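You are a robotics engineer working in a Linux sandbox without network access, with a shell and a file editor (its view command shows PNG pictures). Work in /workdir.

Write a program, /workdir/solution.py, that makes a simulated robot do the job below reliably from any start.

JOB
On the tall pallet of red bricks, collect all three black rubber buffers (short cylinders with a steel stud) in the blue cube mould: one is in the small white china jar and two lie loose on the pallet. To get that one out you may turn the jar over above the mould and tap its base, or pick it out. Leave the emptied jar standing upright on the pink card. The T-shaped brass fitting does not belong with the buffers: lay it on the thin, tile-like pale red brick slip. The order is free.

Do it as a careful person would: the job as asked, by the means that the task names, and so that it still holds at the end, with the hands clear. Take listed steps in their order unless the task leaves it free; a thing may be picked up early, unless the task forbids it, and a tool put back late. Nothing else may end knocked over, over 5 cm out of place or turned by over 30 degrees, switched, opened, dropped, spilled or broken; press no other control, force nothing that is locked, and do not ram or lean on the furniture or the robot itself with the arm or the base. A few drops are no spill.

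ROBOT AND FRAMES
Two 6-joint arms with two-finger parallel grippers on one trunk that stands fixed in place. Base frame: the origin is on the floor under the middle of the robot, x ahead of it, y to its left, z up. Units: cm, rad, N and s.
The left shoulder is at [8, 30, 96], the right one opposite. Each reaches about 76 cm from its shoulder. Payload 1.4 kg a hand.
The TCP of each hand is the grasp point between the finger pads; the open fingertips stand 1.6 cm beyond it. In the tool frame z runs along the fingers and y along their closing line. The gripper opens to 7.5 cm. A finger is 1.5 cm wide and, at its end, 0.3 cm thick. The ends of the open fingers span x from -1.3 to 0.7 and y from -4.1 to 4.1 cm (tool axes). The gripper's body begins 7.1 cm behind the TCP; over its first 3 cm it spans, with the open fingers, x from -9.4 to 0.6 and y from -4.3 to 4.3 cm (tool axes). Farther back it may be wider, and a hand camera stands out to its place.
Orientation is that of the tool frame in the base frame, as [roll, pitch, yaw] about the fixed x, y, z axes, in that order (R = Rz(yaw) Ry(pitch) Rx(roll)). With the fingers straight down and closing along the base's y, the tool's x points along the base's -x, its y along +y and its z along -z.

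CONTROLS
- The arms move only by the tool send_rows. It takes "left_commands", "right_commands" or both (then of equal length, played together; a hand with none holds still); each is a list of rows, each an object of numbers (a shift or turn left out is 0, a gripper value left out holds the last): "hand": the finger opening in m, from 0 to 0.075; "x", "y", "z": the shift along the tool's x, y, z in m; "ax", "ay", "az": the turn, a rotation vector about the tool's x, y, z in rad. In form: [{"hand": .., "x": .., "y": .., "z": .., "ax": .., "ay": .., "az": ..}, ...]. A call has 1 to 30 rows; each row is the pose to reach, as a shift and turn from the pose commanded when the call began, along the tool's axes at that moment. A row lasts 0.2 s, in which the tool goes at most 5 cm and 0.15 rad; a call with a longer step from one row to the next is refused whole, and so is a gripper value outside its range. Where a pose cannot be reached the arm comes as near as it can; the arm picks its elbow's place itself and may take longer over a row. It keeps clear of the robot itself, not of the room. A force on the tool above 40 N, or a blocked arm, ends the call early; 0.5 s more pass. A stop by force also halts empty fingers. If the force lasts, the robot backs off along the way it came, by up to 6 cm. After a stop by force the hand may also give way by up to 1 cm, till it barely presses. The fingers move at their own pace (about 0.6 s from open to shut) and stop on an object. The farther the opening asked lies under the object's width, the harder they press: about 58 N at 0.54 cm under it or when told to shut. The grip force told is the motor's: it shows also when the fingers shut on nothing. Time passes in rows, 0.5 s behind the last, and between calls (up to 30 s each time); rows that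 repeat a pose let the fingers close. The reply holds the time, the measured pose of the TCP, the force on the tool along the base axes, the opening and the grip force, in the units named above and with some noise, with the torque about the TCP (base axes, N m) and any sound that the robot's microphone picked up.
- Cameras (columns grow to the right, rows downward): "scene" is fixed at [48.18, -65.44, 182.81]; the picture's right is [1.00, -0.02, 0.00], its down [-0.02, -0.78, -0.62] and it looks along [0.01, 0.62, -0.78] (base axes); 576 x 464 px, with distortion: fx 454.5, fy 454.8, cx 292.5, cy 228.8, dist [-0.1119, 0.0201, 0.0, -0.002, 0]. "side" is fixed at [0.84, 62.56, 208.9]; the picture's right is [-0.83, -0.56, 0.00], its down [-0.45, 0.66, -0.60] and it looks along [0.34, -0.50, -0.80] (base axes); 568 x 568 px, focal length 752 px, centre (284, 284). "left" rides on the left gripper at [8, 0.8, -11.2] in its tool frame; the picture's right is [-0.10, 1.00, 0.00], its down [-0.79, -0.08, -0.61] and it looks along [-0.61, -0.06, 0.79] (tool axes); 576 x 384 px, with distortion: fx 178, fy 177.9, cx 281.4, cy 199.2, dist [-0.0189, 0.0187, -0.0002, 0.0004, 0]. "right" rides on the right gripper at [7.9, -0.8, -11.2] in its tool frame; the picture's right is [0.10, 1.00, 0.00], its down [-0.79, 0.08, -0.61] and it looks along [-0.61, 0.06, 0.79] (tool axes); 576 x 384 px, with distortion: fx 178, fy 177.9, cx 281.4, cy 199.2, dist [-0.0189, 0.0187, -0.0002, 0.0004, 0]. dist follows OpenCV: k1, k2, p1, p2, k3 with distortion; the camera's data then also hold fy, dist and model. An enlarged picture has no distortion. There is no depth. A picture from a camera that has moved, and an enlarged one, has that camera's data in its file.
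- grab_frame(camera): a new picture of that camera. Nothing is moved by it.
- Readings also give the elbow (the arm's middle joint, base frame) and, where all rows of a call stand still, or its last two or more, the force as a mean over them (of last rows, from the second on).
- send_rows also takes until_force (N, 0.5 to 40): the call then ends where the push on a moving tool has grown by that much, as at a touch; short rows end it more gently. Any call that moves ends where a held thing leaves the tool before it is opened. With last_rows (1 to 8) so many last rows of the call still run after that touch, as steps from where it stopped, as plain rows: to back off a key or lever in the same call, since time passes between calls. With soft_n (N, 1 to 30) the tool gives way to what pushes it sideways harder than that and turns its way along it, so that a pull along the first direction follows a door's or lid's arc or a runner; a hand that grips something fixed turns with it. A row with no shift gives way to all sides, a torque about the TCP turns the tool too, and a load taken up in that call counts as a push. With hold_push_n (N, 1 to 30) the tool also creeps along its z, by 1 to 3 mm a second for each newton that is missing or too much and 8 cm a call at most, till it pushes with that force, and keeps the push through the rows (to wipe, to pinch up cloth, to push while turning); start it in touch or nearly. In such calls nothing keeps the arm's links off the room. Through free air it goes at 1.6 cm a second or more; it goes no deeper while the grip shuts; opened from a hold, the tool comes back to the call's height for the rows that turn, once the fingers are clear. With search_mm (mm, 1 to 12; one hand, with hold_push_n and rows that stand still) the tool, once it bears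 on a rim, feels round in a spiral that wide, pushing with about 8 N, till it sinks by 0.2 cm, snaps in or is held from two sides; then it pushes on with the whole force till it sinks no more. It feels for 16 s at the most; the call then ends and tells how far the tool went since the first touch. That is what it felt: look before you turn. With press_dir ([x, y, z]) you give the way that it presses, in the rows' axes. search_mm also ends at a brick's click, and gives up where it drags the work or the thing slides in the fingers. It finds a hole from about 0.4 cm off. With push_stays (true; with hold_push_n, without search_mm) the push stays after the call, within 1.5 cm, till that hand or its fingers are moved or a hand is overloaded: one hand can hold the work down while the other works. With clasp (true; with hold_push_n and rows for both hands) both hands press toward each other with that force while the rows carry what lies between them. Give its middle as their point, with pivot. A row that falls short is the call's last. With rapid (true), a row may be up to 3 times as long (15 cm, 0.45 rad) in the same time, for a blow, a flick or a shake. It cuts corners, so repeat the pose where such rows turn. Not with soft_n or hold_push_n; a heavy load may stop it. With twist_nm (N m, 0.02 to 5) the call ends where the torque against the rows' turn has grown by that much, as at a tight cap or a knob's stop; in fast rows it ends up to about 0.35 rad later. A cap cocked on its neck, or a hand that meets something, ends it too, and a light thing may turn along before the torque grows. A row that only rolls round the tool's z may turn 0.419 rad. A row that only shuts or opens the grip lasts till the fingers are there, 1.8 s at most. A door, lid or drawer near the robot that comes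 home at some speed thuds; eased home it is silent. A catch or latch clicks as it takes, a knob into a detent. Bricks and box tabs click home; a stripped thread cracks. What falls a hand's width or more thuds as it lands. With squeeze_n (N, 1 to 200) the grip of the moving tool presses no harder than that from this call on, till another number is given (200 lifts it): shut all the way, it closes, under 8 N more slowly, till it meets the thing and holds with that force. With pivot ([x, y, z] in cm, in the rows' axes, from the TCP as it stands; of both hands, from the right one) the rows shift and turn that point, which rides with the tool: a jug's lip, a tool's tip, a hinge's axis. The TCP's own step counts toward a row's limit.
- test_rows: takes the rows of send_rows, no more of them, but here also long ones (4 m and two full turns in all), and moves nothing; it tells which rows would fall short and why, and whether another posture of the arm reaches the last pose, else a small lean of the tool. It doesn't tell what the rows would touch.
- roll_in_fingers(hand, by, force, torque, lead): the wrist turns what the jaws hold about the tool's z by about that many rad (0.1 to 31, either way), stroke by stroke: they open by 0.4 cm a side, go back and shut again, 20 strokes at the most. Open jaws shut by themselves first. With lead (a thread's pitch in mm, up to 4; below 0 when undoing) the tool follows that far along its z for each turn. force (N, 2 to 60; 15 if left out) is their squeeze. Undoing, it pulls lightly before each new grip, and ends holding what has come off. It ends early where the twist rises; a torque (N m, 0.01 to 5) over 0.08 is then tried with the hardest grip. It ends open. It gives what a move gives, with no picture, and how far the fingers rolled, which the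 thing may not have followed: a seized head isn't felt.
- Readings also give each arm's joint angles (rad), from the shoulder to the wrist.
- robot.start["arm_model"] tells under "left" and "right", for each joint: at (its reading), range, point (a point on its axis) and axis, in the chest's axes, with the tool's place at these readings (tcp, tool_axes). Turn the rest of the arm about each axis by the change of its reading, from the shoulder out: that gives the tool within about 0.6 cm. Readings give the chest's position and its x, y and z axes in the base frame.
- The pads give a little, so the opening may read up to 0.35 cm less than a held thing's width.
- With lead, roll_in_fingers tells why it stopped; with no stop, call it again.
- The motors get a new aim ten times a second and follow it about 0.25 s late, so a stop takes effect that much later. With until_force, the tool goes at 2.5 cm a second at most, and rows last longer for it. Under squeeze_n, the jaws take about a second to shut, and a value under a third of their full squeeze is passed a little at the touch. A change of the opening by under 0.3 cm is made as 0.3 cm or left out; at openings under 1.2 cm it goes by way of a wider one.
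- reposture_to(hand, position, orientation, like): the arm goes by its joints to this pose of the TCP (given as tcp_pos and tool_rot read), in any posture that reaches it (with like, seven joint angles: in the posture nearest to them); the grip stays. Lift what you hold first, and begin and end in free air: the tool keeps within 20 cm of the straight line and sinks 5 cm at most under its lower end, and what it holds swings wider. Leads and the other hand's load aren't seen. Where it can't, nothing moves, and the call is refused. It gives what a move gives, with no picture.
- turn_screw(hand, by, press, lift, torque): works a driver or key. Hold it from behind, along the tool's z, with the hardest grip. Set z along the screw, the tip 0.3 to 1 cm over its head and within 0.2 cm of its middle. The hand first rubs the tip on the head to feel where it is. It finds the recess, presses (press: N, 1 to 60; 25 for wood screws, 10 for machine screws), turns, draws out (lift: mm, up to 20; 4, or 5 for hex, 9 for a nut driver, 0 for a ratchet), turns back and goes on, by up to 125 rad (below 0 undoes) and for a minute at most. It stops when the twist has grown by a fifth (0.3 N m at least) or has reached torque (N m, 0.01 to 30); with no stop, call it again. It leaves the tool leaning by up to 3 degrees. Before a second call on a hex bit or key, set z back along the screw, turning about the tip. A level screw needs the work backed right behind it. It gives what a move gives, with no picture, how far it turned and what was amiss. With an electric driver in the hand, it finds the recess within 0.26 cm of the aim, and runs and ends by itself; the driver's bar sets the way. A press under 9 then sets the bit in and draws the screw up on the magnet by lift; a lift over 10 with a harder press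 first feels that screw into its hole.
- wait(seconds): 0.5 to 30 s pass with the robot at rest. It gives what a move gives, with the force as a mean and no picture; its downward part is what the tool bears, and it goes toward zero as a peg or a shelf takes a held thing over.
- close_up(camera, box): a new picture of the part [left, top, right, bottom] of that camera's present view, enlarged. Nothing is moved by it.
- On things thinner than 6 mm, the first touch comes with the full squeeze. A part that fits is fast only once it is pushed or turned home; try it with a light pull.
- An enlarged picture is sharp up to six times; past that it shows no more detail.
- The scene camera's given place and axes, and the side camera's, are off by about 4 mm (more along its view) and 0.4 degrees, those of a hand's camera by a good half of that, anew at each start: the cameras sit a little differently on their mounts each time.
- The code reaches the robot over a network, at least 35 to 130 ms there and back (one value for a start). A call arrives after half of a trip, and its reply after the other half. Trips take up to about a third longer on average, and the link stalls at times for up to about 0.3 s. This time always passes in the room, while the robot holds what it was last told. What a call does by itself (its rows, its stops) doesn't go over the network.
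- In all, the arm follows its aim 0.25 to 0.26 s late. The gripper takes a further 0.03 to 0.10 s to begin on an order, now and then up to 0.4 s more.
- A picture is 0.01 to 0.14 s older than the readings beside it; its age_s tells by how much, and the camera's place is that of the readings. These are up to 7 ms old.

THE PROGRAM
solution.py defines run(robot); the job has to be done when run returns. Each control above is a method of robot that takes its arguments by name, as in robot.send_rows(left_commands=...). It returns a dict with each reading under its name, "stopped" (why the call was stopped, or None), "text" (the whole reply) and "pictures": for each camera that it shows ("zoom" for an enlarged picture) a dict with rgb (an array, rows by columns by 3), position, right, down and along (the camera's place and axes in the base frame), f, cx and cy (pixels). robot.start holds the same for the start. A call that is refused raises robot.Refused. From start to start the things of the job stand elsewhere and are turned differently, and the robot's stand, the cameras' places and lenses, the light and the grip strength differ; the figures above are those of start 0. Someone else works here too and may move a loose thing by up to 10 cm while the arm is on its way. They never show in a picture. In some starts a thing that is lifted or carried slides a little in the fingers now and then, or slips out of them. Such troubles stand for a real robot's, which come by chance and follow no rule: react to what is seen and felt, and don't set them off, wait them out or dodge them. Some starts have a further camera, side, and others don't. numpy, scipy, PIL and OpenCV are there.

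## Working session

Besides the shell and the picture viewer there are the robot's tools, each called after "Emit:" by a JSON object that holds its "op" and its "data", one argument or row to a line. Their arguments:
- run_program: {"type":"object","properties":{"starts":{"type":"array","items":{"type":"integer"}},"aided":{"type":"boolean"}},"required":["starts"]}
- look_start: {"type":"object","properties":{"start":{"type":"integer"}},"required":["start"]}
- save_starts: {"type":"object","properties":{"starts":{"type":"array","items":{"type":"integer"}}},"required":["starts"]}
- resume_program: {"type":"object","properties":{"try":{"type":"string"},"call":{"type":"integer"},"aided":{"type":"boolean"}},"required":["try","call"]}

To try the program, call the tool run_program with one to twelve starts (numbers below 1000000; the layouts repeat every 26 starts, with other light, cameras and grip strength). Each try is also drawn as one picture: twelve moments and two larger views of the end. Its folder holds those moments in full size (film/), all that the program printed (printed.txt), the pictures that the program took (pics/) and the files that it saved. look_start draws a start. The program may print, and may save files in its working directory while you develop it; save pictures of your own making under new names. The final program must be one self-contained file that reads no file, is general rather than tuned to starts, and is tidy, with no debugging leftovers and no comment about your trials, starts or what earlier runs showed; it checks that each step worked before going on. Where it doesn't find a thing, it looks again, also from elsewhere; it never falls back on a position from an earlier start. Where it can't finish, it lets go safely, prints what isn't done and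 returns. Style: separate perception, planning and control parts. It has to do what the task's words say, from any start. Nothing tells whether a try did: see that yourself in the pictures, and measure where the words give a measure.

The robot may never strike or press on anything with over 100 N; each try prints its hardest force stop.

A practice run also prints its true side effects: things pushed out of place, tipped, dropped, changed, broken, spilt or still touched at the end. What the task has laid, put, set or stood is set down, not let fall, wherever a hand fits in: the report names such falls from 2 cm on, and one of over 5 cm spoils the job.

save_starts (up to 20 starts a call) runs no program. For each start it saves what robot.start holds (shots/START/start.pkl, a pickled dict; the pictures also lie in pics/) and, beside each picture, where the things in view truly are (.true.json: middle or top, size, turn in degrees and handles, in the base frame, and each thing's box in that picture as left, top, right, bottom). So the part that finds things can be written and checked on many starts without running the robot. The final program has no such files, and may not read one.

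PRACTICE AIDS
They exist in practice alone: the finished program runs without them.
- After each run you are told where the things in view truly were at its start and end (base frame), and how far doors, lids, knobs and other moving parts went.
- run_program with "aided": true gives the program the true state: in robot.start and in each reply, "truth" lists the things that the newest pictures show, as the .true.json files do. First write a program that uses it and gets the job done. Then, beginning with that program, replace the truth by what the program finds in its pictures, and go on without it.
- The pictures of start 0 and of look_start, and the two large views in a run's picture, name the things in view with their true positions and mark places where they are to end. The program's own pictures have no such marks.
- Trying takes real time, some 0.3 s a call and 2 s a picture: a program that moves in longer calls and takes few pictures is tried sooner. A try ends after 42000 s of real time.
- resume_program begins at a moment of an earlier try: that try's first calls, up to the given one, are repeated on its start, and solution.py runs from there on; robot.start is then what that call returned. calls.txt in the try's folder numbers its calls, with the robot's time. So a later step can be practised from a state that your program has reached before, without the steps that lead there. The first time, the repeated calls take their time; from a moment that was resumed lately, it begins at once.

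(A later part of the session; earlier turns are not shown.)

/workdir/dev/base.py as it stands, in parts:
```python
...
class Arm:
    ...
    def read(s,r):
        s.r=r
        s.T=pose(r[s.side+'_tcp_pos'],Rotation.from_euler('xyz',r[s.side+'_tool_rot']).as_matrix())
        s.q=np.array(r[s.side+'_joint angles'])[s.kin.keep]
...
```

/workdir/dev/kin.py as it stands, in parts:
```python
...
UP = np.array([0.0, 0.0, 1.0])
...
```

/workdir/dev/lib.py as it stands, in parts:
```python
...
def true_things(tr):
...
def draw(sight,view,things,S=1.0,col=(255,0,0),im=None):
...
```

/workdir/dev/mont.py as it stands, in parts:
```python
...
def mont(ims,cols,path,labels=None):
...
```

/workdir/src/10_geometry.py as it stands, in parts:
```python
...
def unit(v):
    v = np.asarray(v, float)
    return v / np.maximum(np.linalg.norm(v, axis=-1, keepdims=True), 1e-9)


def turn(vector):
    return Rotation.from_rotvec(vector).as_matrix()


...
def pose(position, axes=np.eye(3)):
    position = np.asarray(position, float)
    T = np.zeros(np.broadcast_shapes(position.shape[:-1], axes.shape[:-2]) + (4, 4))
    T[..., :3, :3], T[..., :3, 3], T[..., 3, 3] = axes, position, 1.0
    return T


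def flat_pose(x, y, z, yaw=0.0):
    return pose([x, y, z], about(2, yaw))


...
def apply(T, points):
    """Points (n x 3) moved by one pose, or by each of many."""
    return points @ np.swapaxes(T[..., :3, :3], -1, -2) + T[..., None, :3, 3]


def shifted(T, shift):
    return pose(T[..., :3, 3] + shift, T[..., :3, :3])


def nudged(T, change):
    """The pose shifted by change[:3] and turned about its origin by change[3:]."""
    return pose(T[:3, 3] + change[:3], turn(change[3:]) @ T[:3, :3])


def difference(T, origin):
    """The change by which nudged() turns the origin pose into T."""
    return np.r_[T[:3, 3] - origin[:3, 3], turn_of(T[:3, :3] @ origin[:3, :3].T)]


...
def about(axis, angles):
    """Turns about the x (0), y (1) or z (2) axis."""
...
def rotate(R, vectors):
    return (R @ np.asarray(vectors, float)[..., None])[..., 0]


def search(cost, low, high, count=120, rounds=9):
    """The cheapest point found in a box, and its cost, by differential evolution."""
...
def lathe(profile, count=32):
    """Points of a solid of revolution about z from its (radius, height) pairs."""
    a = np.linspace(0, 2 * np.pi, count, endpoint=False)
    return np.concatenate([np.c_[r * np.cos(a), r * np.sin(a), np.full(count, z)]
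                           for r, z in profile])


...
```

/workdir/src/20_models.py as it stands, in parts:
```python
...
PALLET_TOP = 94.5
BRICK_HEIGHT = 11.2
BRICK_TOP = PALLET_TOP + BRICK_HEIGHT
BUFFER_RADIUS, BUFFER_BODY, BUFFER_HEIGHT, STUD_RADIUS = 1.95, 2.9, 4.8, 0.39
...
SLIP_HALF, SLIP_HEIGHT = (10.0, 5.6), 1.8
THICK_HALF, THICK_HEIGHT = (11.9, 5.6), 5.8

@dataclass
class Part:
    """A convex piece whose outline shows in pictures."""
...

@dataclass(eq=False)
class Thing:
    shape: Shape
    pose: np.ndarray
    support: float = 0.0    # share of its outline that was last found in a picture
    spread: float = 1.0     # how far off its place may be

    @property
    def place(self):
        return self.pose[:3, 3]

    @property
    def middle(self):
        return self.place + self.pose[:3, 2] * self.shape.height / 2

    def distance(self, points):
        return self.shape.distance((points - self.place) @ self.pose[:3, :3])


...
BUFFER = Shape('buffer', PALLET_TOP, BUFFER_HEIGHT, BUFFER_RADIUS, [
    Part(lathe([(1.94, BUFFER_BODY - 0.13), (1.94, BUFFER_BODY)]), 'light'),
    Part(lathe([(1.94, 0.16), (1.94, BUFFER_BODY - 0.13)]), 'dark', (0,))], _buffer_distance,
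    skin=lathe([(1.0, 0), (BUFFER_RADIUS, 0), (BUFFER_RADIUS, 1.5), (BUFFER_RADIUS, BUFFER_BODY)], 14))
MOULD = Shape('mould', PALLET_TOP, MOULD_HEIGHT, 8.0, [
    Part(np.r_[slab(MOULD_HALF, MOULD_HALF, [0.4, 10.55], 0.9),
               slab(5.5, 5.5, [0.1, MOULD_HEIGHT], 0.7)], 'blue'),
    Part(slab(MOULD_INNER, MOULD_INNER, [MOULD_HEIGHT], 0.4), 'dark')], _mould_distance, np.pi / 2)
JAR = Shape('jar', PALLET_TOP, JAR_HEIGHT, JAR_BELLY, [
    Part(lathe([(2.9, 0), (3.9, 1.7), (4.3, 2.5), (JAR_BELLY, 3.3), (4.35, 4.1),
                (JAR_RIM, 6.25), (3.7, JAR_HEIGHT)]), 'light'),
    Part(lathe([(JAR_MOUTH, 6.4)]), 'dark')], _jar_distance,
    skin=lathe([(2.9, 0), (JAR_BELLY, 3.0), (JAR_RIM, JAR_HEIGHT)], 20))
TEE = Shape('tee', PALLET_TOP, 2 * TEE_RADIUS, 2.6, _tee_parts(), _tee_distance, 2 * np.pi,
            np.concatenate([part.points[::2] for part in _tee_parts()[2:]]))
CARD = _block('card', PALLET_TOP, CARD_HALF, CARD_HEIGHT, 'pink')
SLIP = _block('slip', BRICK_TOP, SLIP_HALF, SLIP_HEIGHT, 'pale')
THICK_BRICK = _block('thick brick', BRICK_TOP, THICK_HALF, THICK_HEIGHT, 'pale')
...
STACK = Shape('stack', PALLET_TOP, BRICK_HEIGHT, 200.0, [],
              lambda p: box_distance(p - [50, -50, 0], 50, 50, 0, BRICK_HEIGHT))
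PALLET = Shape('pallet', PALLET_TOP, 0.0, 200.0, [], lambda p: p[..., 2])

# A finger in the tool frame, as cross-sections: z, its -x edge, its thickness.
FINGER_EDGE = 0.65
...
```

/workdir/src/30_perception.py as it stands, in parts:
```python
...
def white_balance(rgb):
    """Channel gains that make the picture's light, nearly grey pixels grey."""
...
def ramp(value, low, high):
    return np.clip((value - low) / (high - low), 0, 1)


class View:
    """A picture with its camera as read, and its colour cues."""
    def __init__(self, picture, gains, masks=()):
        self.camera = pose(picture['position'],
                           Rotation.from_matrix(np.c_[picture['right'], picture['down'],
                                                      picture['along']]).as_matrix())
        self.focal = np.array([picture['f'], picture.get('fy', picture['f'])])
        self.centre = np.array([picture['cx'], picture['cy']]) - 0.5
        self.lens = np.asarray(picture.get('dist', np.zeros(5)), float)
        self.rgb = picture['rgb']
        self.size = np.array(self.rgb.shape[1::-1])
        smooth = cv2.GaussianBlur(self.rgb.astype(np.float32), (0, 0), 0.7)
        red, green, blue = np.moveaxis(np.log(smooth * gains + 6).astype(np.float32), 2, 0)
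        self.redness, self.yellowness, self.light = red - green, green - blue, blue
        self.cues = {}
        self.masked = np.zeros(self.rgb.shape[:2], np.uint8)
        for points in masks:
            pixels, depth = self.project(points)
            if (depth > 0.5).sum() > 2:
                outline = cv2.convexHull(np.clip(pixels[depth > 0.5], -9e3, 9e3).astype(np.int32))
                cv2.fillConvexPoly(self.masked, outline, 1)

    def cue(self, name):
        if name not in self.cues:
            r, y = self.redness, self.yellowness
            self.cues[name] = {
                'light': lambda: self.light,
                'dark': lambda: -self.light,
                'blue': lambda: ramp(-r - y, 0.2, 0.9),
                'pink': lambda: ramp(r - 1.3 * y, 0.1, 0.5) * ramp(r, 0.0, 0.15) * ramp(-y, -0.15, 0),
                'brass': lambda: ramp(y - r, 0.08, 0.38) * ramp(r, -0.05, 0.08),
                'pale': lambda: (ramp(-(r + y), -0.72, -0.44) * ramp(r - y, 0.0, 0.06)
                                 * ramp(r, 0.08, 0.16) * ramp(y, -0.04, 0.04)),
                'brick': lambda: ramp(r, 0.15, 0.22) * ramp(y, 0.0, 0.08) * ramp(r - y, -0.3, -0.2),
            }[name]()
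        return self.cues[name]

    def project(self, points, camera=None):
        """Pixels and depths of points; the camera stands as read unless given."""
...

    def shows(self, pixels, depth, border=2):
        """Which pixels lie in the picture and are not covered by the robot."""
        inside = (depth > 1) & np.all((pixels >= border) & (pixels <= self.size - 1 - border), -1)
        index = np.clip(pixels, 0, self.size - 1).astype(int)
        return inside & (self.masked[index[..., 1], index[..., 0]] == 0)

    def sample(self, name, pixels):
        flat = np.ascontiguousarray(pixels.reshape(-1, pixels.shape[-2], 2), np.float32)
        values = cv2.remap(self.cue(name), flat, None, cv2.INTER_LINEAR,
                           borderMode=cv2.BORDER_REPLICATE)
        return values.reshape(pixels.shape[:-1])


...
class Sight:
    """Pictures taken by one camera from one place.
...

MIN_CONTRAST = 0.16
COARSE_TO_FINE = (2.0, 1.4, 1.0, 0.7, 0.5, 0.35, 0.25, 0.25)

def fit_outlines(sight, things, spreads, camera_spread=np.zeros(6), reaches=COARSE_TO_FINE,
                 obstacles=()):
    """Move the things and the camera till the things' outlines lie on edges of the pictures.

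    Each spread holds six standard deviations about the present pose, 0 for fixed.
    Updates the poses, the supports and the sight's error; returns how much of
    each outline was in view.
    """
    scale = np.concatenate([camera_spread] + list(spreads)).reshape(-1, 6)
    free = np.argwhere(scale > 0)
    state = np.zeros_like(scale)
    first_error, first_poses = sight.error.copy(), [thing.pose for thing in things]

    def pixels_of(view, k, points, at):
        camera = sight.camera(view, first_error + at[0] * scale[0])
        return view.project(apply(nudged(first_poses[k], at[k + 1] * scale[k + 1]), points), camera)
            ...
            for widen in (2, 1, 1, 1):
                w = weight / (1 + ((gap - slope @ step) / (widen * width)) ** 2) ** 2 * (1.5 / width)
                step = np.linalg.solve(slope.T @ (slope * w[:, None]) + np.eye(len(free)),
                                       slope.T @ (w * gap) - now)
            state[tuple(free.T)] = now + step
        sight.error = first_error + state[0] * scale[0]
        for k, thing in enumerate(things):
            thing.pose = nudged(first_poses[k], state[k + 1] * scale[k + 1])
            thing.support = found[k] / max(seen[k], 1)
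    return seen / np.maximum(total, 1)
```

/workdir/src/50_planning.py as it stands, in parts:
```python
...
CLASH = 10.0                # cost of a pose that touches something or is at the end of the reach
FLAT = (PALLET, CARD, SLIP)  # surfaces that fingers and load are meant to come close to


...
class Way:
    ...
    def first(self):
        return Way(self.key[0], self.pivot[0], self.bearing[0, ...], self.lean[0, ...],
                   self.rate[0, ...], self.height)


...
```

```bash
cd /workdir
python - <<'E'
s=open('/workdir/src/30_perception.py').read()
s=s.replace("""                'blue': lambda""","""                'grey': lambda: ramp(-np.hypot(r + 0.03, y + 0.03), -0.2, -0.1),
                'blue': lambda""")
open('/workdir/src/30_perception.py','w').write(s)
E
cat > src/35_world.py <<'E'
def _buffer_hint(ring):
    plate = ring('light', 1.2, BUFFER_BODY)
    return (ring('grey', 1.2, BUFFER_BODY) * ramp(plate - ring('light', 0.4, 1.2, 2.0), 0.1, 1.2)
            * ramp(plate - ring('light', 2.8, BUFFER_BODY), -0.2, 0.8))


def _jar_hint(ring):
    wall = (ring('light', 3.65, 6.3) + ring('light', 0.8, 3.0, 3.6)) / 2
    return (ring('grey', 3.65, 6.3) * ring('grey', 0.8, 3.0, 3.6)
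            * ramp(wall - ring('light', 6.2, 2.5), 0, 1.2))


def _pale_hint(ring):
    return ring('pale', 4.5, SLIP_HEIGHT) * ring('pale', 2, SLIP_HEIGHT) * (0.3 + ring('pale', 8.5, SLIP_HEIGHT))


# How much a place looks like a shape, from mean cues on level rings about it.
HINTS = {
    'buffer': _buffer_hint,
    'jar': _jar_hint,
    'slip': _pale_hint,
    'mould': lambda ring: ring('blue', 5.3, 0.7) * ring('blue', 5.3, 10.3) * (1 - 0.5 * ring('blue', 9.5, 5.4)),
    'tee': lambda ring: ring('brass', 0.6, 1.0) * (0.5 + ring('brass', 1.7, 1.0)) * (1 - ring('brass', 4.5, 1.0)),
    'card': lambda ring: ring('pink', 3.0, 0.2) * (0.4 + ring('pink', 5.5, 0.2)) * (1 - ring('pink', 9.5, 0.2)),
}


def hints(view, camera, shape, places):
    toward = unit((camera[:3, 3] - places) * [1, 1, 0])

    def ring(cue, radius, height, nearer=0.0):
        pixels, depth = view.project((places + toward * nearer)[:, None] + lathe([(radius, height)], 10), camera)
        shown = view.shows(pixels, depth)
        return (view.sample(cue, pixels) * shown).sum(1) / np.maximum(shown.sum(1), 1)

    return HINTS[shape.name](ring) * view.shows(*view.project(places + UP * shape.height / 2, camera))


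def on_level(spread, shape):
    """Spreads for fit_outlines of a thing that stands on its surface."""
    return np.array([spread, spread, 0, 0, 0, spread * 0.3 / shape.radius if shape.symmetry else 0])


def best_fit(sight, guesses, obstacles):
    """The thing that fits the pictures best, trying each guess at all its turns; or None."""
    trials = [Thing(guess.shape, guess.pose @ flat_pose(0, 0, 0, yaw)) for guess in guesses
              for yaw in np.arange(0, max(guess.shape.symmetry, 0.1) - 0.01, 30 * DEG)]
    for reaches in ((3.5, 2.5, 1.5, 1.0, 0.7), (0.7, 0.5, 0.35, 0.25, 0.25)):
        for thing in trials:
            fit_outlines(sight, [thing], [on_level(3.0, thing.shape)], reaches=reaches, obstacles=obstacles)
        trials = sorted((t for t in trials if t.seen > MIN_SEEN), key=lambda t: -t.support)[:3]
    return trials[0] if trials else None


def find(sight, shape, centre, radius, obstacles, count=3):
    """Things of a shape within a radius of a centre, the best supported first."""
    view = sight.views[0]
    camera = sight.camera(view)
    steps = np.arange(-radius, radius, min(1.0, shape.radius / 3.6))
    grid = np.stack(np.meshgrid(steps, steps, [0.0]), -1).reshape(-1, 3)
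    places = grid[np.linalg.norm(grid, axis=1) < radius] + [*centre[:2], shape.level]
    for obstacle in obstacles:
        if obstacle.shape.level == shape.level and obstacle.shape not in FLAT:
            places = places[obstacle.distance(places + UP) > 1.0]
    if not len(places):
        return []
    merit, found = hints(view, camera, shape, places), []
    for _ in range(count):
        if merit.max() < 0.12:
            break
        place = places[merit.argmax()]
        merit[np.linalg.norm(places - place, axis=1) < 1.2 * shape.radius] = 0
        guesses = [Thing(shape, pose(place))]
        if shape is SLIP:       # the thick brick has the same colour
            top, eye = place + UP * SLIP_HEIGHT, camera[:3, 3]
            higher = top + (eye - top) * (THICK_HEIGHT - SLIP_HEIGHT) / max(eye[2] - top[2], 8)
            guesses.append(Thing(THICK_BRICK, pose(higher - UP * THICK_HEIGHT)))
        thing = best_fit(sight, guesses, obstacles)
        if thing and thing.support > MIN_SUPPORT:
            found.append(thing)
    return sorted(found, key=lambda t: -t.support)


def align(sight, things, spread):
    """Correct the sight's error roughly, so that the things' colours show where they should."""
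    view = sight.views[0]
    camera, mount = sight.camera(view), nudged(sight.mount, sight.error)[:3, 3]

    def cost(changes):
        back = turn(-changes[:, 3:])
        merit = sum(hints(view, camera, t.shape, mount + rotate(back, t.place - mount - changes[:, :3]))
                    for t in things if t.shape.name in HINTS)
        return 0.03 * ((changes / spread) ** 2).sum(1) - merit

    change = search(cost, -2.2 * spread, 2.2 * spread, count=200, rounds=12)[0]
    sight.error = difference(nudged(nudged(sight.mount, sight.error), change), sight.mount)


def fit_stack(sights, mould, things):
    """The brick stack, from the columns over the pallet whose foot and top both look like brick."""
    steps = np.arange(-70.0, 71.0)
    feet = np.stack(np.meshgrid(steps, steps, [0.0]), -1).reshape(-1, 3) + mould.place
    votes = np.zeros(len(feet))
    for sight in sights:
        view = sight.views[0]
        camera = sight.camera(view)
        hidden = view.cover([apply(t.pose, np.concatenate([part.points for part in t.shape.parts]))
                             for t in things if t.shape.level < BRICK_TOP and t.shape not in FLAT], camera)
        pixels, depth = view.project(feet[:, None] + UP * [[0.6], [BRICK_HEIGHT - 0.3]], camera)
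        shown = view.shows(pixels, depth, hidden)
        brick = view.sample('brick', pixels)
        votes += (brick * shown).min(1) - ((1 - brick) * shown).max(1)
    votes = np.tanh(votes).reshape(len(steps), -1).astype(np.float32)
    samples = np.stack(np.meshgrid(np.arange(-7.5, 20), np.arange(-45.5, 8, 1.5), [0.0]), -1).reshape(-1, 3)
    signs = np.where((samples[:, 0] > 0) & (samples[:, 1] < 0), 1, -1)

    def corners(choice):
        return pose(np.c_[choice[:, :2], 0 * choice[:, 0]], about(2, choice[:, 2]))

    def cost(choice):
        cells = (apply(corners(choice), samples)[..., :2] - steps[0]).astype(np.float32)
        return -(cv2.remap(votes, cells, None, cv2.INTER_LINEAR) * signs).mean(1)

    choice, _ = search(cost, [-20, -15, -60 * DEG], [35, 45, 60 * DEG], count=150, rounds=25)
    return Thing(STACK, shifted(corners(choice[None])[0], mould.place))


class World:
    """What is known of the things on the pallet."""

    WANTED = {MOULD: 1, JAR: 1, SLIP: 1, THICK_BRICK: 1, CARD: 1, TEE: 1, BUFFER: 3}

    def __init__(self):
        self.things = []
        self.fixtures = [Thing(PALLET, flat_pose(0, 0, PALLET_TOP))]

    def all(self, shape):
        return [t for t in self.things if t.shape is shape]

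    def one(self, shape):
        return next(iter(self.all(shape)), None)

    def lacks(self, shape):
        return len(self.all(shape)) < self.WANTED[shape]

    @property
    def solids(self):
        return self.things + self.fixtures
E
python - <<'E'
s=open('/workdir/src/30_perception.py').read()
old=s[s.index("        self.masked = np.zeros(self.rgb.shape[:2], np.uint8)"):s.index("    def cue(self, name):")]
s=s.replace(old,'''        self.masked = np.zeros(self.rgb.shape[:2], np.uint8)
        self.masked = self.cover(masks)

    def cover(self, bodies, camera=None):
        """The picture's mask with the outlines of more convex bodies filled in."""
        masked = self.masked.copy()
        for points in bodies:
            pixels, depth = self.project(points, camera)
            if (depth > 0.5).sum() > 2:
                outline = cv2.convexHull(np.clip(pixels[depth > 0.5], -9e3, 9e3).astype(np.int32))
                cv2.fillConvexPoly(masked, outline, 1)
        return masked

''')
old=s[s.index("    def shows(self"):s.index("    def sample(self")]
s=s.replace(old,'''    def shows(self, pixels, depth, masked=None):
        """Which pixels lie in the picture and are not covered by the robot."""
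        inside = (depth > 1) & np.all((pixels >= 2) & (pixels <= self.size - 3), -1)
        index = np.clip(pixels, 0, self.size - 1).astype(int)
        return inside & ((self.masked if masked is None else masked)[index[..., 1], index[..., 0]] == 0)

''')
s=s.replace('''    Updates the poses, the supports and the sight's error; returns how much of
    each outline was in view.
''','''    Updates the things and the sight's error.
''')
s=s.replace('''            thing.support = found[k] / max(seen[k], 1)
    return seen / np.maximum(total, 1)
''','''            thing.seen, thing.support = seen[k] / max(total[k], 1), found[k] / max(seen[k], 1)
''')
s=s.replace("MIN_CONTRAST = 0.16\n","MIN_CONTRAST, MIN_SEEN, MIN_SUPPORT = 0.16, 0.35, 0.3\n")
open('/workdir/src/30_perception.py','w').write(s)
s=open('/workdir/src/20_models.py').read()
s=s.replace("@dataclass\nclass Shape:","@dataclass(eq=False)\nclass Shape:")
s=s.replace("""    support: float = 0.0    # share of its outline that was last found in a picture
""","""    seen: float = 0.0       # share of its outline that lay in the last pictures
    support: float = 0.0    # share of that which was found there
""")
s=s.replace("""lambda p: p[..., 2])
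""","""lambda p: p[..., 2])
FLAT = (PALLET, CARD, SLIP)     # surfaces that things are set down on
""")
open('/workdir/src/20_models.py','w').write(s)
s=open('/workdir/src/50_planning.py').read()
s=s.replace("FLAT = (PALLET, CARD, SLIP)  # surfaces that fingers and load are meant to come close to\n","")
open('/workdir/src/50_planning.py','w').write(s)
E
cat >> dev/lib.py <<'E'
def start_truth(n):
    th={}
    for f in glob.glob(f'/workdir/shots/{n}/pics/000_*.true.json'):
        for t in json.load(open(f))['things']: th[(t['name'],tuple(t['centre']))]=t
    return list(th.values())
def start_of(n): return pickle.load(open(f'/workdir/shots/{n}/start.pkl','rb'))
E
cat > dev/d1.py <<'E'
exec(open('/workdir/dev/lib.py').read())
ims=[];cam=sys.argv[1]
for n in map(int,sys.argv[2:]):
    st=start_of(n); T=true_things(start_truth(n)); pic=st['pictures'][cam]
    v=View(pic,white_balance(pic['rgb'])); s=Sight([v],v.camera); t0=time.time()
    known=[]; out=[]
    for sh in (MOULD,JAR,SLIP,CARD,TEE,BUFFER):
        c,r=(known[0].place,45) if known else ([52,0],45)
        F=find(s,sh,c,r,known,count=4 if sh in(BUFFER,JAR,SLIP) else 2)
        for f in F:
            d=min([np.linalg.norm(f.place-t.place) for t in T if t.shape is f.shape]+[99])
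            out.append('%s%s %.2f/%.1f%s'%('' if d<2.5 or f.shape is THICK_BRICK else '!!',f.shape.name[:4],f.support,f.seen,'(%.1f)'%d if d<2.5 else ''))
        known+=[f for f in F if f.support>.55]
    print(n,'%.0fs'%(time.time()-t0),'  '.join(out))
    im=draw(s,v,known)
    if known:
        stack=fit_stack([s],known[0],known)
        P=apply(stack.pose,np.array([[22,0,11.2],[0,0,11.2],[0,-45,11.2],[0,0,11.2],[0,0,0]]))
        cv2.polylines(im,[v.project(P)[0].astype(np.int32)],False,(0,255,0),1)
    ims.append(im)
mont(ims,3,'v/a.png',sys.argv[2:])
E
python dev/d1.py scene 0 1 2 3 4 5 6 7 8
```

```text
0 1s moul 0.76/1.0(0.3)  jar 0.85/1.0(0.4)  !!jar 0.35/1.0  slip 0.95/1.0(0.4)  thic 0.89/1.0  !!slip 0.48/1.0  card 1.00/1.0(0.5)  tee 0.83/0.7(0.4)  buff 0.92/1.0(0.5)  buff 0.82/1.0(0.5)
1 1s moul 0.77/1.0(0.6)  jar 0.77/1.0(0.7)  slip 1.00/1.0(1.3)  thic 0.96/1.0  !!slip 0.45/1.0  card 1.00/1.0(1.1)  !!card 0.38/1.0  tee 0.95/1.0(0.5)  tee 0.95/1.0(0.5)  buff 0.93/1.0(0.3)  buff 0.92/1.0(0.3)  !!buff 0.43/1.0
2 1s moul 0.73/1.0(0.5)  thic 1.00/1.0  slip 1.00/1.0(0.9)  card 0.73/1.0(0.7)  tee 0.78/1.0(0.4)  tee 0.77/1.0(0.4)  buff 0.87/1.0(0.4)  !!buff 0.45/1.0
3 1s moul 0.90/1.0(1.1)  jar 0.83/1.0(1.2)  !!jar 0.30/1.0  thic 1.00/1.0(1.2)  slip 1.00/1.0(1.1)  thic 0.39/1.0  card 1.00/0.9(1.3)  !!card 0.31/0.6  tee 0.88/1.0(1.1)  buff 0.93/1.0(1.1)  buff 0.92/1.0(1.2)  !!buff 0.33/1.0
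4 1s moul 0.88/1.0(1.1)  thic 0.93/1.0  slip 0.84/1.0(0.9)  card 0.88/1.0(1.6)  tee 0.91/1.0(0.9)  tee 0.91/1.0(0.9)  buff 0.94/1.0(0.9)  buff 0.92/1.0(1.2)  !!buff 0.42/1.0
5 1s moul 0.67/1.0(0.7)  slip 0.98/1.0(0.8)  thic 0.93/1.0  thic 0.45/0.8  !!card 0.41/1.0  tee 0.88/1.0(0.6)  tee 0.87/1.0(0.6)  buff 0.97/1.0(0.4)  buff 0.86/1.0(0.4)  !!buff 0.41/1.0  !!buff 0.32/1.0
6 1s moul 0.79/1.0(0.9)  slip 1.00/1.0(0.8)  thic 0.96/1.0  thic 0.52/1.0  card 1.00/1.0(1.1)  !!card 0.38/1.0  tee 0.96/1.0(1.0)  tee 0.94/1.0(1.0)  buff 0.94/1.0(1.0)  buff 0.92/1.0(1.0)  !!buff 0.38/1.0  !!buff 0.30/1.0
7 1s moul 0.93/1.0(0.7)  !!jar 0.38/1.0  slip 1.00/1.0(0.4)  thic 0.98/1.0  !!slip 0.64/1.0  card 0.73/1.0(1.2)  tee 0.87/1.0(0.8)  tee 0.87/1.0(0.8)  buff 0.95/1.0(0.8)  buff 0.93/1.0(0.8)  !!buff 0.56/0.4  !!buff 0.44/1.0
8 1s moul 0.60/1.0(0.6)  slip 1.00/1.0(0.8)  thic 0.98/1.0  thic 0.45/1.0  card 0.71/1.0(0.8)  tee 0.97/1.0(0.4)  tee 0.96/1.0(0.4)  buff 0.98/1.0(0.2)  buff 0.95/1.0(0.3)  !!buff 0.42/1.0  !!buff 0.31/1.0
```

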